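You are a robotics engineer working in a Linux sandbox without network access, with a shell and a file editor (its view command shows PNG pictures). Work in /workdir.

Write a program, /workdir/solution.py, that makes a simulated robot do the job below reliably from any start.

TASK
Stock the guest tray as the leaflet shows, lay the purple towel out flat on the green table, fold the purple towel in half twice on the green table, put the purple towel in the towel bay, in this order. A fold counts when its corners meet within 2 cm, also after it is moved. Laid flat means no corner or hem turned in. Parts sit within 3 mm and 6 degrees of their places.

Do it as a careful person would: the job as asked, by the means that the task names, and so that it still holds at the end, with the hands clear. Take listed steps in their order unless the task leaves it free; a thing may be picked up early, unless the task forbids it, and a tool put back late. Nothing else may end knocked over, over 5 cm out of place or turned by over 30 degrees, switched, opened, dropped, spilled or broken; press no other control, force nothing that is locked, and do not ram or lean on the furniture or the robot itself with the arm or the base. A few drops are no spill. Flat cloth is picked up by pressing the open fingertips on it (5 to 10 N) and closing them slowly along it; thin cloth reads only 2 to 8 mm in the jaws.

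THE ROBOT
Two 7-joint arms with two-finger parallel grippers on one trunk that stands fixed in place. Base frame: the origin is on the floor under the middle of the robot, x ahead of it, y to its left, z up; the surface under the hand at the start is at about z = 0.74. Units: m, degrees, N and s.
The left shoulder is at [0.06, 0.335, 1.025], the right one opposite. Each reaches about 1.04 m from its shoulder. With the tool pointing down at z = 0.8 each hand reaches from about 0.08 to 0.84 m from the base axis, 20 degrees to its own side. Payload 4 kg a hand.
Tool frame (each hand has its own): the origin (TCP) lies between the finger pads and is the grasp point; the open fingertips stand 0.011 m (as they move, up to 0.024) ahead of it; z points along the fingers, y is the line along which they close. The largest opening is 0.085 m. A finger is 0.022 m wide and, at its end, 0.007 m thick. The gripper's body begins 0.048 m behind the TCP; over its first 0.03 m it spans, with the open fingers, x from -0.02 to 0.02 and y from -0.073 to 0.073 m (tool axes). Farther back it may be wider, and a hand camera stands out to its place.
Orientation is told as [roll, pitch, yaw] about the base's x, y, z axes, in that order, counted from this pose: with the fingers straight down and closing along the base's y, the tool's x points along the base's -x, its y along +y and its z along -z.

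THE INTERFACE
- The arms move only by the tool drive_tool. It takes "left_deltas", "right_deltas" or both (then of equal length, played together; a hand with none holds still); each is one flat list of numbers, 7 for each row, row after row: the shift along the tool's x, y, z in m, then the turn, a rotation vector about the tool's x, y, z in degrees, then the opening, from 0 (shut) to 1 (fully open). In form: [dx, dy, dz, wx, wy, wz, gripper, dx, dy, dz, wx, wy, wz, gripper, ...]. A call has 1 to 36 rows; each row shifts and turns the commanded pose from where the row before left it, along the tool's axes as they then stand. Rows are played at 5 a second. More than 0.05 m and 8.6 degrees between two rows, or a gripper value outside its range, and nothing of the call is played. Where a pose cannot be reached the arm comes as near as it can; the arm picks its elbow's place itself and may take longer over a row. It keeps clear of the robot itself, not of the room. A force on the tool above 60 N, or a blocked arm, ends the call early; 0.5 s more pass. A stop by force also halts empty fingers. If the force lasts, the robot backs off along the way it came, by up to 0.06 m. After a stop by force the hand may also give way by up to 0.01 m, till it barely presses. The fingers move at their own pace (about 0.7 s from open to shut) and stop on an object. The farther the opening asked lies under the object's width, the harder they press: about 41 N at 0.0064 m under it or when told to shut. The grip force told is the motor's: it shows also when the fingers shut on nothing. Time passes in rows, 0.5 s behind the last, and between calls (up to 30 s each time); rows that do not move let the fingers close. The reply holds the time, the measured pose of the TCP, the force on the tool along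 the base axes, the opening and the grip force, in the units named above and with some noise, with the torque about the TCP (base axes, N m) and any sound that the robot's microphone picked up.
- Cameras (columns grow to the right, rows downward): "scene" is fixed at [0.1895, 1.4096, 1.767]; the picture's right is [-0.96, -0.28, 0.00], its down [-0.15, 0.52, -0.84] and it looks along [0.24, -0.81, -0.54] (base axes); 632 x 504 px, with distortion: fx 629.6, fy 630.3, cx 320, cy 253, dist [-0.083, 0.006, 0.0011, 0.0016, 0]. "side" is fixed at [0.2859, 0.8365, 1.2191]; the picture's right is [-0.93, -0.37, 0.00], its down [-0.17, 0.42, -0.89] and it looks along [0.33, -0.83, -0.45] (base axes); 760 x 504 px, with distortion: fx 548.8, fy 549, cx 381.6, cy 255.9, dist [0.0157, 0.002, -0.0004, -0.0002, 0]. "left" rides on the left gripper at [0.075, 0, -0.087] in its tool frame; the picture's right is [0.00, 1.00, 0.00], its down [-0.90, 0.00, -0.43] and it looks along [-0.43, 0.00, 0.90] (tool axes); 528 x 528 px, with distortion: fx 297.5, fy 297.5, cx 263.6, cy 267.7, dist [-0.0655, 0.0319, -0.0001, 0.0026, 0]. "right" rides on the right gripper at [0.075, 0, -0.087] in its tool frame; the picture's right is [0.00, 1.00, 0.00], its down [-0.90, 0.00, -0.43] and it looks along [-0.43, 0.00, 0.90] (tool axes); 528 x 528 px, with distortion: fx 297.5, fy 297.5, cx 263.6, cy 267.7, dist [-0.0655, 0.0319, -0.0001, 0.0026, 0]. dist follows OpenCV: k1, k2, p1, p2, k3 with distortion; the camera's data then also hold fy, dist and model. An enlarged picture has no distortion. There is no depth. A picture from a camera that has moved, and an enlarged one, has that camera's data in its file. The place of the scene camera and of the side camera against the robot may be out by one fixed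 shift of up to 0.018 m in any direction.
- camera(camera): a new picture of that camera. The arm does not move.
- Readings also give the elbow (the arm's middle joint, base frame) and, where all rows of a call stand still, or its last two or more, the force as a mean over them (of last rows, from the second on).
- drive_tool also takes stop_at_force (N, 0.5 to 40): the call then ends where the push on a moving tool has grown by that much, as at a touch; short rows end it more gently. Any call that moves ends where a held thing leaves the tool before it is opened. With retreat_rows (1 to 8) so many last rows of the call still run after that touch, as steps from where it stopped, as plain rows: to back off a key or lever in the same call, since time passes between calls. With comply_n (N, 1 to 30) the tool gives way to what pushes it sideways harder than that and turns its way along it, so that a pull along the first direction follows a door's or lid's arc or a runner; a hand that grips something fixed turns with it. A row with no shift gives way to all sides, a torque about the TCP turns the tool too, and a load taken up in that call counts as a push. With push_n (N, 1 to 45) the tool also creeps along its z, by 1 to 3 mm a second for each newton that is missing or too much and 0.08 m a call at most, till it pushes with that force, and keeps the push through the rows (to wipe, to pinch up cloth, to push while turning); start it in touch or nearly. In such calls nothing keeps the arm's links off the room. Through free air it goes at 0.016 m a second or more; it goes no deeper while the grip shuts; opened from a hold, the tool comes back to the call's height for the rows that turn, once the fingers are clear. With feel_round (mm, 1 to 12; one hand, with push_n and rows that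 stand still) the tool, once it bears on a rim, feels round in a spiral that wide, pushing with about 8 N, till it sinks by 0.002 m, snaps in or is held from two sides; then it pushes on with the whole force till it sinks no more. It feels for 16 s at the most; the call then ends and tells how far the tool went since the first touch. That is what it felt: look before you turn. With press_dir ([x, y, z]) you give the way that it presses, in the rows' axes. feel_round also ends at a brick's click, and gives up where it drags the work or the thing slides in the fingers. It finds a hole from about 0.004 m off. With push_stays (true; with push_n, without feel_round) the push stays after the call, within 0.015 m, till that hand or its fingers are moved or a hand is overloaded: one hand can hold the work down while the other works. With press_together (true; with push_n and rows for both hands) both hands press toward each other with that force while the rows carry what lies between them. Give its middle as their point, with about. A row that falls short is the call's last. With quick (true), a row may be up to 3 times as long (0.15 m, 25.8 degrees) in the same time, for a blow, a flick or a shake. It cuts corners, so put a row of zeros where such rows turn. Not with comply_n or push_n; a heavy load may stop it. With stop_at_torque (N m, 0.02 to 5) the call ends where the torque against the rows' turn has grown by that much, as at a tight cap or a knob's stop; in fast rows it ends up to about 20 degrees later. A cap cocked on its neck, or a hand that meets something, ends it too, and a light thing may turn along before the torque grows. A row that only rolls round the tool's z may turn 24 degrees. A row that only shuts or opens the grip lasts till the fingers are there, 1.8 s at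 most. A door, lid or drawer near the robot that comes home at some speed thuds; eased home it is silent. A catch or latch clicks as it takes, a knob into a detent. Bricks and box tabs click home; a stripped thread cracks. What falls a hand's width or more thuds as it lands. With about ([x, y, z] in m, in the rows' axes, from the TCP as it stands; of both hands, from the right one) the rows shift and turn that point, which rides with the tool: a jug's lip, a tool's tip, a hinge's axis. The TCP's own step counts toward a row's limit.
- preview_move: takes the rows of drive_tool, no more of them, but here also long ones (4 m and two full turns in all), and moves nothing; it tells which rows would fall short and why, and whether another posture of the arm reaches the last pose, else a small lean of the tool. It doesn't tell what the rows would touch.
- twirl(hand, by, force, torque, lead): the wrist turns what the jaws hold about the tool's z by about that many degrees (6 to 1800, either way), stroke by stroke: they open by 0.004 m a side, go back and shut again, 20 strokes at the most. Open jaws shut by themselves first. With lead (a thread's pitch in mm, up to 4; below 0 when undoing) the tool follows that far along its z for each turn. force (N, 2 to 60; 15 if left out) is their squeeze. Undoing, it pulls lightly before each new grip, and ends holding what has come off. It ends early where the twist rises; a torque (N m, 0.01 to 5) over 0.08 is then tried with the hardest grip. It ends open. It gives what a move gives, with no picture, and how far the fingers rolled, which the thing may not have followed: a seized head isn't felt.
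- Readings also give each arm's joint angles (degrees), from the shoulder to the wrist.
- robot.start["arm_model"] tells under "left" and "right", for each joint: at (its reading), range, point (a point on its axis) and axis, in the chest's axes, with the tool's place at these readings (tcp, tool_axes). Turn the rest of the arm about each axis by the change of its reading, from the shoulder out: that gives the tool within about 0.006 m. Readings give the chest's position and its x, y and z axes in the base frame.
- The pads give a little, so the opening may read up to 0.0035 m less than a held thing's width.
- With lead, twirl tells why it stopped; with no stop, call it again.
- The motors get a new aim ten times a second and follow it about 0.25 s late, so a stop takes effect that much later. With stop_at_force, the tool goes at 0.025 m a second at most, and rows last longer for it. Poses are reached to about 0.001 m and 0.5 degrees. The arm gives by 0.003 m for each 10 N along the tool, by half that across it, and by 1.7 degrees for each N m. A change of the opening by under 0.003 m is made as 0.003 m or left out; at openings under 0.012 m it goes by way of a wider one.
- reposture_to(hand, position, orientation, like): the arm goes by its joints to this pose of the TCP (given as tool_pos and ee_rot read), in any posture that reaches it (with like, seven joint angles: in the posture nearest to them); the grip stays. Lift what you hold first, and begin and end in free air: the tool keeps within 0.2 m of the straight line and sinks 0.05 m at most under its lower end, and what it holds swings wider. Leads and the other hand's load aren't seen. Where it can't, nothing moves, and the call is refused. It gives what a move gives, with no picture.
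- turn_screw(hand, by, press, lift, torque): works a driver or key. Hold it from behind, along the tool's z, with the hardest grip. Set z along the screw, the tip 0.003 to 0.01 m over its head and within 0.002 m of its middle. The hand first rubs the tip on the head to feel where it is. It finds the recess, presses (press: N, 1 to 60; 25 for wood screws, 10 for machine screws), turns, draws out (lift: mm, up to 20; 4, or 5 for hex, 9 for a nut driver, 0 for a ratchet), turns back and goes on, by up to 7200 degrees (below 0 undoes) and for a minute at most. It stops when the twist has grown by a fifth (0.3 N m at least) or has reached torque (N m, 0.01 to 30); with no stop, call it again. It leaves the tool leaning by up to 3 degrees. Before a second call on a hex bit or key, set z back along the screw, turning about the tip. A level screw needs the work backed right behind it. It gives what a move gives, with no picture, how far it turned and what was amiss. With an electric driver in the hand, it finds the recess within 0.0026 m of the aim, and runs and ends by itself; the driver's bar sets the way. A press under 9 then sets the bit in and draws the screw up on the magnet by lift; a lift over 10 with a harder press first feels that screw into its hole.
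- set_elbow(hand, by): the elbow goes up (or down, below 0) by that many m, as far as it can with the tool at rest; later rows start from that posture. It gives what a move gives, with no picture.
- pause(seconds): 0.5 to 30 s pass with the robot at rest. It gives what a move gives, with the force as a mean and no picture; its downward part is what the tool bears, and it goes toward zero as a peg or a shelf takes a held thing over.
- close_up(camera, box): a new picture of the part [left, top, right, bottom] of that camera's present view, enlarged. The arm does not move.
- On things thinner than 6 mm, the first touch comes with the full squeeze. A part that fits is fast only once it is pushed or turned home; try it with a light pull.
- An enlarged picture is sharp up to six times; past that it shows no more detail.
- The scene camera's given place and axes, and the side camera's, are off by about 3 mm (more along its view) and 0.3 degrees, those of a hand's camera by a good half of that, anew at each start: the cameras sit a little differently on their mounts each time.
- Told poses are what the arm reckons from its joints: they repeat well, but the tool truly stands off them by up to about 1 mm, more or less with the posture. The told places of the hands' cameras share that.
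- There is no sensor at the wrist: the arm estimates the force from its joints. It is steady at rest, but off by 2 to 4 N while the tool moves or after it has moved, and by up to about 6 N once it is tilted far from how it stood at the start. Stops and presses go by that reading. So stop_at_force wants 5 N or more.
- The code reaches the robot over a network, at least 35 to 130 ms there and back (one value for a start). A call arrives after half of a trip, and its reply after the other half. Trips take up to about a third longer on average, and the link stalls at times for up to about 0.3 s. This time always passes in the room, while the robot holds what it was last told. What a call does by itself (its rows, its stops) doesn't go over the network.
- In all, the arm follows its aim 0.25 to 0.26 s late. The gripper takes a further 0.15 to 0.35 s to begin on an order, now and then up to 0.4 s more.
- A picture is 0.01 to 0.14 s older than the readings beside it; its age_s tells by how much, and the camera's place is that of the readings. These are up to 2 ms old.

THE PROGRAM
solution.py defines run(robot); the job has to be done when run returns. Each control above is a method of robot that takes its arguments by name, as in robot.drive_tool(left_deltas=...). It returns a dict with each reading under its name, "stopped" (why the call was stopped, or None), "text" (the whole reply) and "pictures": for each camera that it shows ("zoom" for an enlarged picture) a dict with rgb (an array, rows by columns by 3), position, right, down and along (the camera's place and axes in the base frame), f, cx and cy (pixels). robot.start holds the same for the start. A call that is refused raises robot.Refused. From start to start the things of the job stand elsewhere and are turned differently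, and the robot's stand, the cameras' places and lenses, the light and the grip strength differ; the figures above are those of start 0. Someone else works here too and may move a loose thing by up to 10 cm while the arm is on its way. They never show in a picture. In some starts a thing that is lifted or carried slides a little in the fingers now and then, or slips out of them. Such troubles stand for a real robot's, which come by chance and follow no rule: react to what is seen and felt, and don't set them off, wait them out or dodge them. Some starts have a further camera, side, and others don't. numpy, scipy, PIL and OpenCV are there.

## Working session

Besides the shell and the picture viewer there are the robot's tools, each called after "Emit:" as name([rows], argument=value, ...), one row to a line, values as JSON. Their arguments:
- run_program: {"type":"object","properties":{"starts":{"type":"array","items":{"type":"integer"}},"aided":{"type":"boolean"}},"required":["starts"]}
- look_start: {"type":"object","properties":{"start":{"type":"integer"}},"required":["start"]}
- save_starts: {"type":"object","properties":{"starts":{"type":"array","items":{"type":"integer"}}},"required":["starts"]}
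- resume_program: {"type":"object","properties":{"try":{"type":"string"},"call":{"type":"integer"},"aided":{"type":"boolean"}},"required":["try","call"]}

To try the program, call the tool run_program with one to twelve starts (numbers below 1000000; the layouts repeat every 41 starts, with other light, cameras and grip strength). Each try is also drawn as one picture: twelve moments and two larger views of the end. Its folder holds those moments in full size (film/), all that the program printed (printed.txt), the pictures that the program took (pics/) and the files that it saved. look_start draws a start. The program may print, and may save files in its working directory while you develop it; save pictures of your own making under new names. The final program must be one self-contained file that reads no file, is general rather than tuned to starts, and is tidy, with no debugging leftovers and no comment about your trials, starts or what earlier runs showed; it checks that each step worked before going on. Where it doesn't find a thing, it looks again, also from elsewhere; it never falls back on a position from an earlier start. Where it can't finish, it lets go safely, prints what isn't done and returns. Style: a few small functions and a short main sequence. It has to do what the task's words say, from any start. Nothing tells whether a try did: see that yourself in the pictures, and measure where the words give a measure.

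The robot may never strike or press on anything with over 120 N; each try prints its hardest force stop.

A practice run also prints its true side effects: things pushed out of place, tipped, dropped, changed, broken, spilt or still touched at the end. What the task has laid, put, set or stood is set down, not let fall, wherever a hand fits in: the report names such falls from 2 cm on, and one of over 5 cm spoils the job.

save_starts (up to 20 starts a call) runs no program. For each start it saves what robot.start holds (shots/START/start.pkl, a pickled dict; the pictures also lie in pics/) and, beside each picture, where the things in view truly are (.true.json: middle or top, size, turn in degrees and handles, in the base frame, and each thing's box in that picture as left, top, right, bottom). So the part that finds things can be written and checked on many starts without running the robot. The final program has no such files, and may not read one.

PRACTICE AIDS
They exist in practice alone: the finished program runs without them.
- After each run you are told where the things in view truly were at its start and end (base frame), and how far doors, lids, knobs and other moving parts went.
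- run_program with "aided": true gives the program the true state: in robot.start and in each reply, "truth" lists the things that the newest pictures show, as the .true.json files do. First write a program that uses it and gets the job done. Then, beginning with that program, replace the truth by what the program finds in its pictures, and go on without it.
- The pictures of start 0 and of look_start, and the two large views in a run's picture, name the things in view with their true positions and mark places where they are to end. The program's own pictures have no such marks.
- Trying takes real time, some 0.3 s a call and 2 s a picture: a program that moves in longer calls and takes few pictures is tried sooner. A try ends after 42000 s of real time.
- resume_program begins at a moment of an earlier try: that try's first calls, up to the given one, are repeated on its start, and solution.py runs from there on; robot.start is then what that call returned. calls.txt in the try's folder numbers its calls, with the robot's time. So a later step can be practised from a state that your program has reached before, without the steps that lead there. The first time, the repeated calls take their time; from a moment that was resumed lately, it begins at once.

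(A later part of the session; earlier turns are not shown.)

```bash
cd /workdir && sed -n 11,22p runs/036_start24/log.txt | cut -c1-200;  sed -n 11,22p runs/036_start7/log.txt | cut -c1-200; grep -A40 "stow options" runs/036_start15/log.txt | cut -c1-330 | grep -v update | head -40; python3 dev/fl.py 036 2>&1 | cut -c1-200 | grep -vE "Trouble|stopped"
```

```text
[12 10 74] update cup 0.82 [655.3 380.7 746.3] yaw -2.5 tilt 0.6
[12 10 74] relay cup left 0.02 [488. 136. 740.] yaw 0.0 tilt 0.0 grip [ 0.   0.  70.4] yaw -150.0 tilt 180.0
[13 22 82] TRUTH moved green rinsing cup [0.624, 0.296, 0.784] -89.0 0
[14 22 84] close cup 0.19 [679.6 364.  747.1] yaw -3.1 tilt 15.7
[14 22 84]   level 0.16 [665.4 375.  747. ] yaw -4.0 tilt 0.0 TRUE err [41.4 79.   0.5] yaw -89.0 tilt 0 z 0.784
[14 22 84] Trouble: Trouble('the cup is no longer where it was')
[25 32 115] update tray 0.88 [ 670.2 -319.6  739.5] yaw -96.5 tilt 0.2
[25 32 115] update board 0.75 [621.6 325.5 738.5] yaw 91.5 tilt 0.1
[25 32 115] update cup 0.84 [628.8 299.7 745.7] yaw 1.5 tilt 5.1
[25 32 116] update lid 0.8 [565.6 379.3 748.7] yaw 5.0 tilt 0.9
[25 32 116] update toothbrush box 0.78 [736.2 341.3 744.3] yaw 93.0 tilt 3.0
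[25 32 116] update toothbrush box 0.82 [748.9 411.9 746.8] yaw 90.0 tilt 4.9
[12 10 71] update cup 0.87 [605.5 313.6 745.9] yaw -2.8 tilt 1.7
[12 10 72] relay cup left 0.04 [ 468. -132.  740.] yaw 0.0 tilt 0.0 grip [ 0.   0.  70.4] yaw -150.0 tilt 180.0
[13 22 80] TRUTH moved green rinsing cup [0.543, 0.296, 0.784] -91.0 0
[14 22 82] close cup 0.22 [604.3 320.  747.1] yaw -1.0 tilt 16.4
[14 22 82]   level 0.19 [611.1 306.4 747. ] yaw -2.3 tilt 0.0 TRUE err [68.1 10.4  0.5] yaw -91.0 tilt 0 z 0.784
[14 22 82] Trouble: Trouble('the cup is no longer where it was')
[25 33 114] update tray 0.9 [ 641.8 -506.9  739.7] yaw -82.9 tilt 0.1
[25 33 114] update board 0.69 [566.5 258.1 738. ] yaw 89.4 tilt 0.1
[25 33 114] update cup 0.85 [549.5 302.5 746.7] yaw -5.5 tilt 6.9
[25 33 115] update lid 0.79 [417.7 338.7 747.9] yaw -5.2 tilt 19.8
[25 33 115] update toothbrush box 0.78 [686.8 271.9 748.1] yaw 88.4 tilt 0.4
[25 33 115] update toothbrush box 0.78 [688.3 332.1 746.2] yaw 90.2 tilt 0.3
[381 698 2268] stow options [np.float64(-inf), np.float64(-inf), np.float64(-inf), np.float64(0.0004), np.float64(-inf), np.float64(-inf), np.float64(-inf), np.float64(-0.0166), np.float64(-inf), np.float64(-inf), np.float64(-0.0016), np.float64(-0.0029), np.float64(-inf), np.float64(-inf), np.float64(-inf), np.float64(-0.0026),
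[384 704 2283] shown 514 1.0
[386 710 2335] TOWEL pinched [('right', 0.0137, [1.3, -2.9, 6.3], array([ 0.4656, -0.1834,  0.7738]), np.float64(0.0754), [-4.0, 40.8, -13.6, 114.9, -27.8, 24.4, 16.8])]
[386 710 2335]    true [[404, -204, 757], [400, -196, 793], [407, -199, 744], [405, -202, 749]] 0.2 0.801
[387 712 2373] TOWEL lifted 
[387 712 2373]    true [[403, -114, 876], [399, -99, 916], [403, -107, 863], [403, -112, 868]] 0.11 0.919
[388 720 2473] TOWEL over 
[388 720 2473]    true [[692, -637, 877], [657, -601, 909], [692, -635, 864], [693, -638, 869]] 0.1 0.933
[389 723 2520] TOWEL in 
[389 723 2520]    true [[748, -702, 771], [712, -661, 808], [748, -701, 758], [749, -702, 764]] 0.19 0.827
[390 727 2556] stopped: the right hand fell short ['right hand out of reach, approached as far as the arm can: row 11 (row 11: joint 4 at its end (1 is at the shoulder); short by 0.009 m and 0.0 degrees)']
[390 727 2556] Trouble: Trouble('the right hand fell short')
[403 743 2603] tray 0.7 [ 744.3 -579.   738.9] yaw 38.6 tilt 0.3 moved [-1, 6]
[406 746 2612] TOWEL look [[832, -525], [691, -615], [758, -744], [905, -654]] [166 145 172 148] 0.0249
[406 746 2612]    true [[765, -738, 759], [752, -731, 780], [764, -732, 748], [769, -741, 751]] 0.26 0.789
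[406 746 2612] stow options [np.float64(-inf), np.float64(-inf), np.float64(-inf), np.float64(-inf), np.float64(-inf), np.float64(-inf), np.float64(-inf), np.float64(-inf), np.float64(-inf), np.float64(-inf), np.float64(-inf), np.float64(-inf), np.float64(-inf), np.float64(-inf), np.float64(-inf), np.float64(-inf), np.float64(-i
[409 758 2638] shown 150 0.89
[410 759 2640] stopped: the right hand fell short ['right hand out of reach, approached as far as the arm can: row 1 (row 1: joint 4 at its end (1 is at the shoulder); short by 0.014 m and 0.0 degrees)']
[410 759 2640] Trouble: Trouble('the right hand fell short')
[424 781 2694] tray 0.73 [ 744.5 -579.1  739.3] yaw 38.6 tilt 0.3 moved [6, 7]
[427 785 2704] TOWEL look [[831, -525], [691, -615], [759, -743], [905, -654]] [166 145 171 148] 0.0248
[427 785 2704]    true [[765, -738, 759], [752, -731, 780], [764, -732, 748], [769, -741, 751]] 0.26 0.789
[427 785 2704] stow options [np.float64(-inf), np.float64(-inf), np.float64(-inf), np.float64(-inf), np.float64(-inf), np.float64(-inf), np.float64(-inf), np.float64(-inf), np.float64(-inf), np.float64(-inf), np.float64(-inf), np.float64(-inf), np.float64(-inf), np.float64(-inf), np.float64(-inf), np.float64(-inf), np.float64(-i
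[430 796 2726] shown 159 0.91
[431 797 2728] stopped: the right hand fell short ['right hand out of reach, approached as far as the arm can: row 1 (row 1: joint 4 at its end (1 is at the shoulder); short by 0.012 m and 0.0 degrees)']
[431 797 2728] Trouble: Trouble('the right hand fell short')
[436 810 2752] elbow right 0.092 [-62.1, 44.8, -89.8, 69.4, 46.6, 104.5, 113.1]
[437 813 2757]    -> [-39.2, 22.3, -23.5, 70.6, 8.7, 89.0, 143.2]
[437 813 2757] end
# 036_start10
 f1 w ['0.004', '0.0044'] B,C onward: pinch [0,0] turn [0,0] rel [0,1] | A-B0,D-C0 held [[-46,12],[-43,3]] end [[-3,9],[0,4]]
 f2 w ['0.008'] pinch AB [[-5,8,10],[-23,3,0]] held-C0 [[6,-18,55],[-19,-86,23],[0,0,0],[0,3,18]] end-C0 [[9,7],[11,-2],[0,0],[3,3]]
  look AB CD AD BC AC BD [10, 4, 7, 11, 11, 10] z [13, 22, 3, 8]  stowed AB CD AD BC AC BD [23, 6, 9, 17, 7, 14] z [14, 35, 8, 13]
# 036_start15
 f1 w ['0.0043', '0.006'] B,C onward: pinch [-1,-1] turn [-1,-1] rel [-1,-1] | A-B0,D-C0 held [[-47,7],[-45,-1]] end [[-4,4],[0,-2]]
 f2 w ['0.0079'] pinch AB [[-10,6,1],[-23,4,0]] held-C0 [[4,-33,56],[-10,-87,24],[0,0,0],[2,-3,12]] end-C0 [[5,-1],[2,-13],[0,0],[3,-3]]
  look AB CD AD BC AC BD [15, 10, 5, 12, 6, 20] z [19, 40, 8, 11]
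# 036_start2
 f1 w ['0.0046', '0.0046'] B,C onward: pinch [0,0] turn [0,0] rel [-2,1] | A-B0,D-C0 held [[-47,13],[-46,2]] end [[1,9],[-5,2]]
 f2 w ['0.0063'] pinch AB [[-11,10,15],[-26,6,0]] held-C0 [[-3,-16,58],[-15,-71,23],[0,2,0],[-5,2,17]] end-C0 [[2,11],[0,2],[0,2],[-1,2]]
  look AB CD AD BC AC BD [9, 1, 9, 0, 9, 1] z [12, 23, 3, 9]  stowed AB CD AD BC AC BD [11, 4, 7, 10, 6, 14] z [18, 27, 8, 13]
# 036_start24
 f1 w ['0.0044', '0.004'] B,C onward: pinch [0,0] turn [0,1] rel [-1,3] | A-B0,D-C0 held [[-49,17],[-44,4]] end [[-5,11],[-3,5]]
 f2 w ['0.0072'] pinch AB [[-4,17,19],[-24,3,0]] held-C0 [[1,-31,58],[-17,-88,24],[1,0,0],[-5,3,12]] end-C0 [[1,6],[2,-1],[1,0],[-3,3]]
  look AB CD AD BC AC BD [7, 5, 5, 1, 6, 6] z [13, 23, 3, 8]  stowed AB CD AD BC AC BD [6, 16, 5, 5, 11, 11] z [18, 27, 8, 13]
# 036_start27

# 036_start3
 f1 w ['0.0044', '0.0039'] B,C onward: pinch [0,-2] turn [0,-2] rel [0,-2] | A-B0,D-C0 held [[-47,9],[-44,-1]] end [[-1,5],[0,1]]
 f2 w ['0.0073'] pinch AB [[-9,12,13],[-25,5,-2]] held-C0 [[7,-25,56],[-5,-74,23],[1,1,0],[4,0,12]] end-C0 [[6,10],[9,-6],[1,1],[5,0]]
  look AB CD AD BC AC BD [16, 4, 10, 11, 10, 7] z [12, 23, 3, 8]  stowed AB CD AD BC AC BD [14, 9, 7, 7, 16, 7] z [16, 26, 8, 13]
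# 036_start7
 f1 w ['0.0067', '0.0047'] B,C onward: pinch [-4,-1] turn [-4,0] rel [-5,1] | A-B0,D-C0 held [[-46,12],[-45,6]] end [[-16,13],[-7,5]]
 f2 w ['0.0073'] pinch AB [[4,19,12],[-27,2,0]] held-C0 [[-1,-54,57],[-20,-104,22],[1,1,0],[-7,4,18]] end-C0 [[0,-15],[6,-19],[2,1],[-4,5]]
  look AB CD AD BC AC BD [7, 7, 21, 21, 16, 26] z [16, 23, 3, 14]  stowed AB CD AD BC AC BD [9, 13, 26, 19, 13, 32] z [19, 26, 8, 15]
```

```bash
cd /workdir && ls src dev runs | head -100 && wc -l src/*.py && cat build.sh && cat src/a_geometry.py src/b_motion.py
```

```text
dev:
col.py
common.py
e1.py
e2.py
e3.py
e4.py
e5.py
e6.py
e7.py
e8.py
exp_base.py
fl.py
h_towel_old.py
kv.py
last.py
lib.py
s1.py
sub.py
t1.py
t10.py
t11.py
t12.py
t13.py
t14.py
t15.py
t16.py
t17.py
t18.py
t19.py
t2.py
t20.py
t21.py
t22.py
t23.py
t24.py
t25.py
t26.py
t27.py
t28.py
t29.py
t3.py
t30.py
t4.py
t5.py
t6.py
t7.py
t8.py
t9.py
tl.sh
ts.py
var.py
xl.sh
y_exp_023.py
y_exp_033.py
y_rel.py

runs:
004_start0
005_start0
006_start0
007_start0
008_start0
009_start0
010_start0
011_start0
012_start0
013_start1
013_start11
013_start13
013_start15
013_start24
013_start26
013_start3
013_start30
013_start36
013_start39
014_start0
014_start2
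014_start5
014_start7
015_start10
015_start11
015_start20
015_start3
015_start4
015_start6
016_start1
016_start10
016_start11
016_start20
016_start3
016_start4
016_start6
017_start1
017_start10
017_start20
017_start24
018_start10
018_start13
  108 src/a_geometry.py
  154 src/b_motion.py
  106 src/c_shapes.py
  303 src/d_vision.py
  194 src/e_scene.py
  200 src/f_planning.py
  275 src/g_parts.py
  380 src/h_towel.py
   66 src/y_dev.py
    1 src/y_var.py
   60 src/z_main.py
 1847 total
#!/bin/bash
# dev build: all sources; "./build.sh final" strips the dev lines and files
cd /workdir
if [ "$1" = final ]; then cat $(ls src/*.py | grep -v '/y_') | grep -v '#dev$' > solution.py; else cat src/*.py > solution.py; fi
python3 -c "import solution" && wc -l solution.py
"""Stock the guest tray, then flatten, fold and stow the towel.

The left hand fetches each part to a free spot of the table, and the right hand seats it in the
tray. Everything is located by fitting shape models to the pictures of the hand cameras.
Units are metres, degrees and newtons; poses are 4 x 4 matrices in the base frame.
"""
import copy
import itertools
from contextlib import suppress
from dataclasses import dataclass, replace
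from functools import cached_property, lru_cache
from operator import itemgetter

import cv2
import numpy as np
from scipy import ndimage
from scipy.spatial.transform import Rotation

X, Y, Z = np.eye(3)
TABLE = 0.74
JAWS = 0.085
DOWN = np.diag([-1.0, 1.0, -1.0])


class Trouble(Exception):
    """A step did not work out; the scene has to be looked at again."""


# ---------------------------------------------------------------- geometry

def unit(v):
    return v / np.maximum(np.linalg.norm(v, axis=-1, keepdims=True), 1e-12)


def flat(v):
    return np.asarray(v, float) * (1, 1, 0)


def distance(a, b):
    return float(np.linalg.norm(np.asarray(a) - b))


def heading(v):
    return np.degrees(np.arctan2(v[1], v[0]))


def nearest_turn(angle, to):
    """The same direction as this angle, within half a turn of another."""
    return to + (angle - to + 180) % 360 - 180


def angle_between(a, b):
    return np.degrees(np.arccos(np.clip(unit(a) @ unit(b), -1, 1)))


def turn(axis, degrees=1.0):
    return Rotation.from_rotvec(np.asarray(axis, float) * degrees, degrees=True).as_matrix()


def rotvec(rotation):
    return Rotation.from_matrix(rotation).as_rotvec(degrees=True)


def pose(position=(0, 0, 0), rotation=np.eye(3)):
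    result = np.eye(4)
    result[:3, :3], result[:3, 3] = rotation, position
    return result


def place(frame, points):
    return np.asarray(points) @ frame[:3, :3].T + frame[:3, 3]


def moved(frame, shift):
    return pose(shift) @ frame


def inverse(frame):
    return np.linalg.inv(frame)


def swing(start, end):
    """The shortest rotation, as a vector in degrees, that takes one direction to another."""
    return unit(np.cross(start, end)) * angle_between(start, end)


def tilt_of(frame):
    return angle_between(frame[:3, 2], Z)


def lies(frame):
    return abs(frame[2, 2]) < 0.5


def levelled(rotation):
    """The nearest rotation that has one of its axes upright."""
    axis = rotation[:, abs(rotation[2]).argmax()]
    return turn(swing(axis, Z * np.sign(axis[2]))) @ rotation


def tool_pose(position, yaw, lean=(0, 0, 0)):
    return pose(position, turn(lean) @ turn(Z, yaw) @ DOWN)


def yaw_and_lean(tool):
    lean = swing(-Z, tool[:3, 2])
    return heading(turn(lean).T @ tool[:3, :3] @ -X), lean


# ---------------------------------------------------------------- moving the arms

UPPER_ARM, FOREARM, WRIST_TO_TOOL = 0.421, 0.314, 0.3095


def tip_ahead(width):
    """How far the fingertips stand ahead of the tool point at this opening."""
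    return 0.024 - 0.013 * (width / JAWS) ** 2


class Hand:
    """One arm: the pose that it was last sent to, and the rows that wait to be played."""

    def __init__(self, arms, name, side):
        self.arms, self.name, self.side = arms, name, side
        self.shoulder = np.array([0.06, 0.335 * side, 1.025])
        self.opening = min(self.reading('width'), JAWS)
        self.load = self.held = None  # the part in the jaws, and its pose in the tool's frame
        self.resume()

    def reading(self, what):
        return self.arms.latest[f'{self.name}_{what}']

    def measured(self):
        rotation = Rotation.from_euler('xyz', self.reading('ee_rot'), degrees=True).as_matrix()
        return pose(self.reading('tool_pos'), rotation @ DOWN)

    def holds(self):
        return self.reading('grip_force') > 5 and self.reading('width') > self.opening + 0.001

    def resume(self):
        """Carry on from where the arm really is."""
        self.rows, self.aim = [], self.measured()
        self.yaw = self.unwound(self.aim, self.reading('joint angles')[6])

    def wrist_and_elbow(self, tool):
        """Where they are from the shoulder at this pose, with the elbow up."""
        arm = tool[:3, 3] - WRIST_TO_TOOL * tool[:3, 2] - self.shoulder
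        along = min((arm @ arm + UPPER_ARM ** 2 - FOREARM ** 2) / (2 * np.linalg.norm(arm)), UPPER_ARM)
        return arm, unit(arm) * along + unit(Z - unit(arm) * unit(arm)[2]) * np.sqrt(UPPER_ARM ** 2 - along ** 2)

    def posture(self, tool):
        """Bearing, span, wrist bend, forearm roll and wrist winding at this pose, with the elbow up."""
        arm, elbow = self.wrist_and_elbow(tool)
        hinge = np.cross(tool[:3, 2], arm - elbow) @ tool[:3, :3]
        winding = nearest_turn(self.side * (90 - heading(hinge)), 15)
        roll = angle_between(tool[:3, :3] @ hinge, np.cross(arm, Z))
        return heading(arm), np.linalg.norm(arm), angle_between(arm - elbow, tool[:3, 2]), roll, winding

    def unwound(self, tool, winding=15):
        """The yaw of a pose, counted so that the wrist is wound about this much there."""
        bearing, *_, exact = self.posture(tool)
        return nearest_turn(yaw_and_lean(tool)[0], bearing + 180 - self.side * nearest_turn(exact, winding))

    def reaches(self, tool):
        _, span, bend, roll, winding = self.posture(tool)
        return 0.275 < span < 0.72 and 18 < bend < 110 and roll < 85 and -158 < winding < 188

    def path(self, start, yaw, goal, stride, rows=1):
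        """Evenly spaced poses from start (at this unwound yaw) to goal, and the yaw at the end."""
        end = self.unwound(goal)
        if abs(nearest_turn(end, yaw) - yaw) < 5:
            end = nearest_turn(end, yaw)
        lean, last_lean = yaw_and_lean(start)[1], yaw_and_lean(goal)[1]
        turning = np.hypot(end - yaw, distance(lean, last_lean)) * 1.06
        count = int(max(rows, np.ceil(distance(start[:3, 3], goal[:3, 3]) / stride), np.ceil(turning / 8)))
        return [tool_pose(start[:3, 3] + (goal[:3, 3] - start[:3, 3]) * t, yaw + (end - yaw) * t,
                          lean + (last_lean - lean) * t) for t in np.arange(1, count + 1) / count], end

    def step(self, goal, opening=None):
        """Queue one row."""
        change = inverse(self.aim) @ goal
        self.opening = self.opening if opening is None else float(np.clip(opening, 0, JAWS))
        self.rows.append([*change[:3, 3], *rotvec(change[:3, :3]), self.opening / JAWS])
        self.aim = goal

    def go(self, goal, opening=None, stride=0.045, rows=1):
        """Queue a straight move."""
        poses, self.yaw = self.path(self.aim, self.yaw, goal, stride, rows)
        for each in poses:
            self.step(each, opening)
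        return self

    def shift(self, by, opening=None, stride=0.045):
        return self.go(moved(self.aim, by), opening, stride)

    def grip(self, opening):
        self.step(self.aim, opening)
        self.play()

    def reposture(self, tool):
        """Go to a pose by the joints, ending with the elbow up."""
        bearing, _, bend, _, winding = self.posture(tool)
        angles = Rotation.from_matrix(tool[:3, :3] @ DOWN).as_euler('xyz', degrees=True)
        self.arms.call('reposture_to', hand=self.name, position=tool[:3, 3].tolist(), orientation=angles.tolist(),
                       like=[-float(bearing), 20, 0, 80, 0, float(bend), float(winding)])
        self.resume()

    def play(self, **options):
        return self.arms.play(**options)

    def arrive(self):
        """Run the queued rows, and raise the elbow again if it has sunk on the way."""
        self.play()
        sunk = self.shoulder[2] + self.wrist_and_elbow(self.aim)[1][2] - self.reading('elbow')[2]
        if sunk > 0.035:
            note('elbow', self.name, round(sunk, 3), self.reading('joint angles'))  #dev
            with suppress(Trouble):
                self.arms.call('set_elbow', hand=self.name, by=float(sunk))
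            self.resume()
            note('   ->', self.reading('joint angles'))  #dev


class Arms:
    """Plays the queued rows of both hands together and keeps the newest readings."""

    def __init__(self, robot):
        self.robot, self.latest = robot, robot.start
        self.left, self.right = self.hands = Hand(self, 'left', 1), Hand(self, 'right', -1)

    def call(self, control, **arguments):
        try:
            reply = getattr(self.robot, control)(**arguments)
        except self.robot.Refused as refusal:
            for hand in self.hands:
                hand.resume()
            raise Trouble(f'{control} was refused: {refusal}') from refusal
        self.latest = reply if 'left_tool_pos' in reply else self.latest
        return reply

    def play(self, **options):
        """Run the queued rows. With options the tool may feel its way; tells why it stopped."""
        inject(self, options)  #dev
        movers = [hand for hand in self.hands if hand.rows]
        stopped = None
        while not stopped and any(hand.rows for hand in movers):
            count = min(36, max(len(hand.rows) for hand in movers))
            deltas = {}
            for hand in movers:
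                rows = (hand.rows + [[0] * 6 + [hand.opening / JAWS]] * count)[:count]
                deltas[f'{hand.name}_deltas'] = [float(value) for row in rows for value in row]
                hand.rows = hand.rows[count:]
            stopped = self.call('drive_tool', **deltas, **options)['stopped']
        for hand in movers:
            error = inverse(hand.aim) @ hand.measured()
            if not options and (np.linalg.norm(error[:3, 3]) > 0.012 or np.linalg.norm(rotvec(error[:3, :3])) > 5):
                stopped = stopped or f'the {hand.name} hand fell short'
            hand.resume()
        if stopped and 'force on the tool changed' not in stopped and 'feel_round' not in options: note('stopped:', stopped, [l for l in self.latest['text'].split('\n') if 'reach' in l])  #dev
        if stopped and not options:
            raise Trouble(stopped)
        return stopped
```

```bash
cd /workdir && cat src/c_shapes.py src/d_vision.py
```

```text
# ---------------------------------------------------------------- shapes (sizes given in mm)

def loop(length, width, corner, height, at=(0, 0)):
    """The outline of a level rectangle with rounded corners."""
    points = []
    for quarter, (sx, sy) in enumerate([(1, 1), (-1, 1), (-1, -1), (1, -1)]):
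        for angle in np.radians(90 * quarter + np.linspace(0, 90, 2 + int(min(corner, 10)))):
            points.append([at[0] + sx * (length / 2 - corner) + corner * np.cos(angle),
                           at[1] + sy * (width / 2 - corner) + corner * np.sin(angle), height])
    return np.array(points) / 1000


def ring(diameter, height, at=(0, 0)):
    return loop(diameter, diameter, diameter / 2, height, at)


def prism(length, width, corner, bottom, top, at=(0, 0)):
    return np.vstack([loop(length, width, corner, bottom, at), loop(length, width, corner, top, at)])


def lathed(*profile):
    return np.vstack([ring(diameter, height) for diameter, height in profile])


@dataclass(eq=False)
class Shape:
    """Convex solids, rims that are darker inside, and a colour range (hue, saturation, value)."""
    solids: list
    rims: list
    colour: tuple
    symmetry: int  # the turn after which it looks the same; 0 if round
    blocks: list = None  # what the hand must avoid, if not the solids
    label: tuple = None  # the angles from its -y between which a bottle is lettered

    @cached_property
    def points(self):
        return np.vstack(self.solids)

    @cached_property
    def size(self):
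        return np.ptp(self.points, axis=0)

    @cached_property
    def middle(self):
        return Z * (self.points[:, 2].min() + self.size[2] / 2)

    def lit(self, attitude):
        """The same shape, allowed to look brighter if it is tipped over, with its sides to the light."""
        return self if attitude[2, 2] > 0.7 else replace(self, colour=(*self.colour[:2], (self.colour[2][0], 1.5)))

    def bare(self, above=0):
        """The same shape in any colour, and only as much of it as stands above a height."""
        return replace(self, solids=[np.maximum(solid, (-1, -1, above)) for solid in self.solids], colour=ANY_COLOUR)


ANY_COLOUR = ((0, 360), (0, 1), (0, 9))


def bottle(colour, label):
    return Shape([lathed((28, 0), (30, 1), (30, 65), (20, 71.5)), lathed((20, 71.5), (20, 86))], [], colour, 0, label=label)


CUP = Shape([lathed((55, 0), (56, 1), (56, 74.3), (54.6, 75))], [ring(50, 75)], ((125, 175), (0.18, 0.6), (0.08, 0.62)), 0)
LID = Shape([lathed((46, 0), (48, 6)), lathed((58, 6), (58, 9), (16, 13)), lathed((15, 13), (15, 26), (13, 28))], [],
            ((110, 190), (0.02, 0.32), (0.5, 1.5)), 0)
BOX = Shape([np.vstack([prism(24, 18, 1, 0.7, 159.3), prism(22.6, 16.6, 0.5, 0, 160)]), prism(23.4, 17.4, 0.5, 159.6, 159.7)], [],
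            ((37, 85), (0.14, 0.52), (0.23, 1.3)), 180)
DISH = Shape([np.vstack([loop(65, 41, 1.5, 0), loop(71.4, 47.4, 4.7, 1.3), prism(74, 50, 6, 4.5, 18)])], [loop(68.6, 44.6, 3, 18)],
             ((0, 360), (0, 0.15), (0.55, 1.5)), 180)
SOAP = Shape([np.vstack([prism(62, 38, 5, 3, 21), prism(56, 32, 2, 0, 24)])], [], ((38, 75), (0.42, 1), (0.45, 1.5)), 180)
BLUE_BOTTLE = bottle(((178, 225), (0.25, 1), (0.25, 1.3)), (-59, 61))
PINK_BOTTLE = bottle(((320, 375), (0.14, 0.8), (0.25, 1.3)), (-57, 51))
LEAFLET = Shape([np.vstack([loop(420, 193, 0, 0), loop(420, 2, 0, 265, (0, 70))])], [], ((0, 360), (0, 0.16), (0.5, 1.5)), 360,
                [prism(420, 193 - 0.63 * low, 0, low, low + 26.5, (0, 0.315 * low)) for low in np.arange(10) * 26.5])
PADS = Shape([prism(21.8, 37.5, 4.9, 42.6, 49.05)[:, [0, 2, 1]] * (1, side, 1) + (0.0004, 0, -0.008) for side in (1, -1)],
             [], ANY_COLOUR, 360)

TRAY_TOP = 26
CUP_HOLE, DISH_RECESS, BAY = (-62, 135), (-58, 66), (0, -70)
BOX_SLOTS, BOTTLE_HOLES = [(12, 142), (72, 142)], [(14, 66), (76, 66)]
TRAY = Shape([prism(210, 350, 0.5, 0, TRAY_TOP)],
             [ring(57.6, TRAY_TOP, CUP_HOLE), loop(75.6, 51.6, 0, TRAY_TOP, DISH_RECESS), loop(198, 198, 0, TRAY_TOP, BAY)]
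             + [loop(25.6, 19.6, 0, TRAY_TOP, at) for at in BOX_SLOTS]
             + [ring(31.5, TRAY_TOP, at) for at in BOTTLE_HOLES], ((15, 44), (0.33, 0.85), (0.15, 1.1)), 360,
             [prism(210, 350, 0, 0, 5)] + [prism(*size, 0, 0, TRAY_TOP, at) for size, at in [
                 ((210, 146), (0, 102)), ((210, 6), (0, -172)), ((6, 350), (102, 0)), ((6, 350), (-102, 0))]])
BOARD = Shape([prism(200, 300, 0, 0, 7)], [], ((0, 360), (0, 0.3), (0.14, 0.52)), 180)
HOLDER = Shape([prism(36, 30, 0, 0, 20)], [], None, 180)
TOWEL_COLOUR = ((235, 300), (0.12, 1), (0.08, 1.2))
TABLE_COLOUR = ((120, 168), (0.12, 0.32), (0.45, 1.05))


def hand_blocks(width):
    """Boxes (low corner, high corner) in the tool frame that hold the gripper at this opening."""
    inner, tip = width * 500, tip_ahead(width) * 1000
    finger = [((-8, inner, tip - 8), (8, inner + 7, tip)),
              ((-11, inner, tip - 38), (11, inner + 7, tip - 3)),
              ((-8, inner, tip - 38), (8, inner + 13, tip - 8)),
              ((-18, max(inner - 1, 0), tip - 60), (18, inner + 31, tip - 38)),
              ((-20, 0, -100), (20, 64 + inner / 4.5, -48))]
    mirrored = [((a[0], -b[1], a[2]), (b[0], -a[1], b[2])) for a, b in finger]
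    behind = [((-55, -38, -125), (38, 38, -80)), ((38, -24, -122), (102, 24, -82)),
              ((-47, -47, -300), (47, 47, -125)), ((47, -45, -170), (82, 45, -138))]
    return np.array(finger + mirrored + behind) / 1000


# ---------------------------------------------------------------- pictures

CAMERA_MOUNT = np.array([0.075, 0, -0.087])
FAINT_EDGE = 0.005
SURE, LIKELY = 0.6, 0.42  # match scores
by_score = itemgetter(0)
CELL = 0.004
GRID = np.array([[(x, y, TABLE) for y in np.arange(-0.92, 0.8, CELL)] for x in np.arange(0.16, 1.08, CELL)])


class View:
    """An undistorted picture from a hand camera, with a mask of where the gripper is not."""

    def __init__(self, picture, tool, width, mount, balance=1):
        lens = np.array([[picture['f'], 0, picture['cx']], [0, picture.get('fy', picture['f']), picture['cy']], [0, 0, 1]])
        self.rgb = cv2.undistort(np.float32(picture['rgb'][..., :3] / 255 * balance), lens, np.array(picture.get('dist', [0.0] * 5)))
        self.position = place(tool, mount)
        self.matrix = lens @ np.array([picture['right'], picture['down'], picture['along']])
        self.free = np.ones(self.rgb.shape[:2], np.uint8)
        for block in hand_blocks(width)[:10]:
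            corners = np.array(list(itertools.product(*block.T)))
            self.fill(self.free, place(tool, corners), 0)
        self.free = cv2.erode(self.free, np.ones((5, 5), np.uint8), borderValue=0)

    def depth(self, points):
        return (points - self.position) @ self.matrix[2]

    def project(self, points):
        scaled = (points - self.position) @ self.matrix.T
        return scaled[..., :2] / np.maximum(scaled[..., 2:], 0.004)

    def pixels_per_metre(self, point):
        return np.linalg.norm(np.cross(self.matrix[0], self.matrix[2])) / max(self.depth(point), 0.05)

    def on_level(self, pixels, height):
        """Where the rays through these pixels meet a level plane."""
        rays = np.insert(np.asarray(pixels, float), 2, 1, axis=-1) @ np.linalg.inv(self.matrix).T
        return self.position + rays * (height - self.position[2]) / np.minimum(rays[..., 2:], -1e-3)

    def fill(self, image, points, value):
        cv2.fillConvexPoly(image, cv2.convexHull(np.int32(np.round(self.project(points)))), value)

    def sees(self, points):
        return sample(self.free, self.project(points), cv2.INTER_NEAREST) > 0

    def without(self, things):
        """The same view with the outlines of these things masked out."""
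        view = copy.copy(self)
        view.free = self.free.copy()
        for thing in things:
            for solid in thing.shape.solids:
                grown = solid + 0.002 * unit(solid - solid.mean(0))
                self.fill(view.free, place(thing.frame, grown), 0)
        view.edges = self.edges * view.free
        return view

    def table_colour(self):
        pixels = np.argwhere(self.free[::6, ::6])[:, ::-1] * 6
        x, y, _ = self.on_level(pixels, TABLE).T
        colours = self.rgb[pixels[:, 1], pixels[:, 0]][(x > 0.3) & (x < 0.85) & (abs(y) < 0.65)]
        greenness = np.log(colours[:, 1] / (np.maximum(colours[:, 0], colours[:, 2]) + 0.02) + 0.02)
        return np.median(colours[greenness > np.percentile(greenness, 65)], axis=0)

    def coloured(self, colour):
        """The mask of the pixels within a colour range."""
        (low, high), saturation, value = colour
        hue, s, v = np.moveaxis(self.hsv, -1, 0)
        return np.float32(((hue - low) % 360 <= high - low) & (s >= saturation[0]) & (s <= saturation[1])
                          & (v >= value[0]) & (v <= value[1])) * self.free

    @cached_property
    def hsv(self):
        return cv2.cvtColor(cv2.GaussianBlur(self.rgb, (0, 0), 1.0), cv2.COLOR_RGB2HSV)

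    @cached_property
    def tones(self):
        """Brightness and two colour differences; the colours weigh more, as shadows lack them."""
        mix = np.float32([[0.33, 0.34, 0.33], [1.5, -1.5, 0], [0.75, 0.75, -1.5]])
        return cv2.GaussianBlur(np.sqrt(self.rgb + 0.02) @ mix.T, (0, 0), 0.7)

    @cached_property
    def edges(self):
        """How much each pixel looks like an edge, for eight directions of its normal."""
        across, down = (cv2.Sobel(self.tones, cv2.CV_32F, *order, scale=1 / 8) for order in ((1, 0), (0, 1)))
        total = (across ** 2 + down ** 2).sum(-1)
        maps = []
        for angle in np.float32(np.arange(8) * np.pi / 8):
            power = ((across * np.cos(angle) + down * np.sin(angle)) ** 2).sum(-1)
            maps.append(cv2.GaussianBlur((power / (total + FAINT_EDGE ** 2)) ** 2, (0, 0), 0.8) * self.free)
        return np.array(maps)


def sample(image, pixels, method=cv2.INTER_LINEAR):
    grid = np.float32(pixels).reshape(-1, pixels.shape[-2] if pixels.ndim > 2 else 1, 2)
    return cv2.remap(image, grid, None, method).reshape(pixels.shape[:-1] + image.shape[2:])


def along_loop(view, corners):
    """Points on a closed line, evenly spaced in and around the picture, and its outward normals there."""
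    sides = np.roll(corners, -1, axis=0) - corners
    pieces = 1 + int(abs(sides).max() / 0.02)
    corners = np.vstack([*(corners[:, None] + sides[:, None] * np.arange(pieces)[:, None] / pieces), corners[0]])
    pixels = view.project(corners)
    near = np.clip(pixels, -150, np.array(view.free.shape[::-1]) + 150)
    run = np.concatenate([[0], np.cumsum(np.linalg.norm(np.diff(near, axis=0), axis=1) + 1e-6)])
    count = int(np.clip(run[-1] / 3, 8, 200))
    side, part = np.divmod(np.interp((np.arange(count) + 0.5) * run[-1] / count, run, np.arange(len(run))), 1)
    side, sense = np.int32(side), np.sign(cv2.contourArea(np.float32(pixels), True))
    return corners[side] + part[:, None] * np.diff(corners, axis=0)[side], unit(np.diff(pixels, axis=0)[side, ::-1] * (sense, -sense))


def outline(shape, frame, view):
    """The edges of a shape in a view: points, picture normals and whether each lies on a rim."""
    found, covers = [], []
    for solid in sorted((place(frame, solid) for solid in shape.solids), key=lambda s: distance(s.mean(0), view.position)):
        pixels = np.float32(view.project(solid))
        hull = cv2.convexHull(pixels, returnPoints=False)[:, 0]
        points, normals = along_loop(view, solid[hull])
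        shown = np.array([all(cv2.pointPolygonTest(cover, tuple(pixel), True) < -1 for cover in covers)
                          for pixel in view.project(points)])
        found.append((points[shown], normals[shown], np.zeros(shown.sum(), bool)))
        covers.append(pixels[hull])
    if unit(view.position - place(frame, 2 * shape.middle)) @ frame[:3, 2] > 0.15:
        for rim in shape.rims:
            points, normals = along_loop(view, place(frame, rim))
            found.append((points, normals, np.ones(len(points), bool)))
    return [np.concatenate(column) for column in zip(*found)]


def nearest_edges(view, pixels, normals, on_rim, reach):
    """How far along each normal the picture's edge lies, in pixels, and how clear it is (0 to 1)."""
    steps = np.arange(-reach - 1, reach + 1.1, 0.5)
    lines = pixels[:, None] + normals[:, None] * steps[:, None]
    sideways = normals[:, None, ::-1] * (1, -1)
    profile = sum(sample(view.tones, lines + sideways * side) for side in (-1, 0, 1)) / 3
    slope = profile[:, 2:] - profile[:, :-2]
    strength = np.where(on_rim[:, None], np.maximum(slope[..., 0], 0), np.linalg.norm(slope, axis=-1))
    before, here, after, steps = strength[:, :-2], strength[:, 1:-1], strength[:, 2:], steps[2:-2]
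    clarity = here / (here + 3 * FAINT_EDGE) * (here >= before) * (here > after)
    best = np.arange(len(pixels)), np.argmax(clarity * np.exp(-0.5 * (steps / reach) ** 2), axis=1)
    bend = np.minimum(before + after - 2 * here, -1e-9)[best]
    return steps[best[1]] + np.clip(0.25 * (before - after)[best] / bend, -0.25, 0.25), clarity[best] ** 2


def refine(shape, frame, views, slack, axes=np.eye(3)):
    """Fit a shape's edges to the pictures. Slack: how far it may shift (mm) and turn on each axis."""
    scaled = np.kron(np.eye(2), axes) / np.concatenate([np.array(slack[:3]) / 1000, np.radians(slack[3:])])
    stiffness, change = scaled @ scaled.T, np.zeros(6)
    for reach in (4, 3, 3, 2, 2, 1.5, 1.5):
        middle = place(frame, shape.middle)
        system, pull = stiffness, -stiffness @ change
        for view in views:
            points, normals, on_rim = outline(shape, frame, view)
            pixels = view.project(points)
            offsets, weights = nearest_edges(view, pixels, normals, on_rim, reach)
            weights *= view.sees(points) / (1 + (2.5 * offsets / reach) ** 2) ** 2
            gain = (normals @ view.matrix[:2] - (normals * pixels).sum(1)[:, None] * view.matrix[2]) / view.depth(points)[:, None]
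            gain = np.hstack([gain, np.cross(points - middle, gain)])
            system, pull = system + gain.T @ (gain * weights[:, None]), pull + gain.T @ (offsets * weights)
        step = np.linalg.solve(system, pull)
        change += step
        frame = pose(middle + step[:3], turn(np.degrees(step[3:]))) @ pose(-middle) @ frame
    return frame


def likeness(shape, frame, layers, shifts):
    """How well the pictures show the shape's edges and colour (0 to 1), for each shift of it."""
    edge, tint, weight = 0, 0, np.full(len(shifts), 1e-9)
    middle = place(frame, shape.middle)
    for view, edges, colour in layers:
        if view.depth(middle) < 0.03:
            continue
        points, normals, on_rim = outline(shape, frame, view)
        enough = min(0.6, 100 / len(points))
        stride = 1 + len(points) // 110 if len(shifts) > 1 else 1
        points, normals, on_rim = points[::stride], normals[::stride], on_rim[::stride]
        pixels = np.clip(np.round(view.project(points + shifts[:, None])), 0, np.array(colour.shape[::-1]) - 1)
        columns, rows = np.moveaxis(np.int32(pixels), -1, 0)
        directions = np.int32(np.round(np.arctan2(normals[:, 1], normals[:, 0]) / np.pi * 8)) % 8
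        seen = view.free[rows, columns].mean(1)
        trust = seen ** 2 / view.depth(middle)
        edge = edge + trust * edges[directions, rows, columns].mean(1) / np.maximum(seen, enough)
        inner = view.project((points + 0.35 * (middle - points))[::2] + shifts[:, None])
        filled = sample(colour, inner).mean(1) / np.maximum(sample(view.free, inner).mean(1), 0.05)
        tint, weight = tint + trust * np.minimum(filled / 0.6, 1), weight + trust
    return edge * (0.2 + 0.8 * tint / weight) / weight


def sweep(shape, guesses, views, radius, pitch, shun=()):
    """Slide each guess over a level grid; (score, pose) for the best place of each, best first."""
    steps = np.arange(-round(radius / pitch), round(radius / pitch) + 1) * pitch
    shifts = np.array([(x, y, 0) for x in steps for y in steps])
    layers = []
    for view in views:
        blur = np.ones((1 + 2 * int(0.6 * pitch * view.pixels_per_metre(guesses[0][:3, 3])),) * 2, np.uint8)
        layers.append((view, np.array([cv2.dilate(edges, blur) for edges in view.edges]), view.coloured(shape.colour)))
    found = []
    for guess in guesses:
        scores = likeness(shape, guess, layers, shifts)
        for other in shun:
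            scores[np.linalg.norm(place(guess, shape.middle) + shifts - other, axis=1) < 0.022] = 0
        found.append((scores.max(), moved(guess, shifts[scores.argmax()])))
    return sorted(found, key=by_score, reverse=True)


def rocked(shape, frame, turns):
    """The pose turned about the shape's middle by each of these rotation vectors."""
    middle = place(frame, shape.middle)
    return [pose(middle, turn(by)) @ pose(-middle) @ frame for by in turns]


def match(shape, guesses, views, radius, slack, shun=(), axes=np.eye(3)):
    """The score and pose of the best fit within a radius of one of the guesses."""
    coarse = min(shape.size.max() / 30, radius / 3)
    fine = min(coarse / 2.3, 2.5 / max(view.pixels_per_metre(guesses[0][:3, 3]) for view in views))
    rough = [frame for _, frame in sweep(shape, guesses, views, radius, coarse, shun)[:4]]
    if min(slack[3:5]) > 5:
        rough += rocked(shape, rough[0], [turn(Z, yaw) @ X * tilt for tilt in (8, 16) for yaw in range(0, 360, 45)])
    close = [frame for _, frame in sweep(shape, rough, views, 1.9 * coarse, fine, shun)[:4]]
    fitted = [refine(shape, frame, views, slack, axes) for frame in close]
    return sweep(shape, fitted, views, 0, 1e-4, shun)[0]


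def contrast(view, frame, points, plain, normals):
    """How much whiter points on a part are than plain ones near them, and how squarely the view faces them."""
    whiteness = np.log(view.rgb.min(-1) + 0.05)
    points, plain = place(frame, points), place(frame, plain)
    facing = (unit(view.position - points) * (normals @ frame[:3, :3].T)).sum(-1) * view.sees(points) * view.sees(plain)
    return (sample(whiteness, view.project(points)) - sample(whiteness, view.project(plain))).mean(0), facing.mean(0)


def by_label(shape, frame, view):
    """A bottle's pose, spun so that its label is where the view shows it, or else on the hidden side."""
    normals = np.array([turn(Z, angle) @ -Y for angle in range(360)])
    band = 0.015 * normals + Z * np.arange(0.042, 0.0515, 0.001)[:, None, None]
    ink, facing = contrast(view, frame, band, band * (1, 1, 0.5) + 0.035 * Z, normals)
    evidence = (np.clip(ink, 0, 0.16) - 0.08) * np.maximum(unit(facing) - 0.02, 0) ** 2 - 1e-4 * unit(facing)
    spins = (np.arange(360)[:, None] + np.arange(*shape.label)) % 360
    return frame @ pose(rotation=turn(Z, evidence[spins].sum(1).argmax()))


def by_print(frame, views):
    """A toothbrush box's pose, turned end for end if its dark characters are not on its upper half."""
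    normals = np.array([Y, -Y])
    marks = np.array([(x, 0, z) for x in (-0.006, -0.004, 0.004, 0.006) for z in np.arange(0.105, 0.14, 0.002)])[:, None] + 0.009 * normals
    seen = [contrast(view, frame, marks, marks * (1, 1, -1) + 0.16 * Z, normals) for view in views]
    lighter = sum(ink @ np.maximum(facing - 0.1, 0) for ink, facing in seen)
    return frame @ pose(0.16 * Z, turn(Y, 180)) if lighter > 0 else frame


def overhead(views, images, points):
    """The mean of some picture-sized images at these points, over the views that show them."""
    total = sum(sample(image, view.project(points)) for view, image in zip(views, images))
    return total / np.maximum(sum(view.sees(points) * 1.0 for view in views), 1)


def candidates(shape, views, height, zone):
    """Points at this height where the shape's colour and edges come together, likeliest first."""
    points, cells = flat(GRID) + Z * height, shape.size.max() / CELL
    evidence = [view.coloured(shape.colour) * cv2.blur(view.edges.max(0), (5, 5)) for view in views]
    density = ndimage.gaussian_filter(overhead(views, evidence, points) * zone, cells / 3.5)
    peaks = (density == ndimage.maximum_filter(density, int(0.6 * cells))) & (density > 0.08 * density.max())
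    return points[peaks][np.argsort(-density[peaks])]


def resting(shape, rotation, point, floor):
    """The pose in which the shape, so turned, lies on a floor with its middle over a point."""
    frame = pose(flat(point), rotation) @ pose(-shape.middle)
    return moved(frame, Z * (floor - place(frame, shape.points)[:, 2].min()))


def best_of(matches):
    """The first match that is beyond doubt, or else the best one."""
    best = 0, None
    for score, frame in matches:
        best = (score, frame) if score > best[0] else best
        if score > SURE:
            break
    return best


def search(shape, views, zone, tip, floor, slack, tries, shun=()):
    """Matches for a shape that rests on a floor within a zone, tipped by a given rotation."""
    size = shape.size.max()
    upright = abs(tip[2, 2]) > 0.99
    yaws = np.arange(0, (shape.symmetry or 1) if upright else 360, 7.5 if size > 0.2 or not upright else 15)
    height = place(resting(shape, tip, Z, floor), shape.middle)[2]
    for point in candidates(shape, views, height, zone)[:tries]:
        near = [view for view in views if view.sees(point + flat(shape.points)).any()]
        guesses = [resting(shape, turn(Z, yaw) @ tip, point, floor) for yaw in yaws]
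        yield match(shape.lit(tip), guesses, near, 0.45 * size, slack, shun) if near else (0, None)


def camera_mount(shots):
    """Where a hand camera really sits on its hand, from how it shows the open fingertips."""
    picture, tool, _ = shots[-1]
    brightest = np.max([shot[0]['rgb'] for shot in shots], axis=0)
    view = View({**picture, 'rgb': np.clip(brightest, 85, 150)}, tool, JAWS, CAMERA_MOUNT)
    view.free[:] = 1
    guesses = [moved(tool, Z * height) for height in np.arange(-0.005, 0.0051, 0.001)]
    fitted = refine(PADS, sweep(PADS, guesses, [view], 0.006, 0.0004)[0][1], [view], (3, 3, 3, 0.05, 0.05, 0.05))
    return CAMERA_MOUNT - place(inverse(tool), fitted[:3, 3])
```

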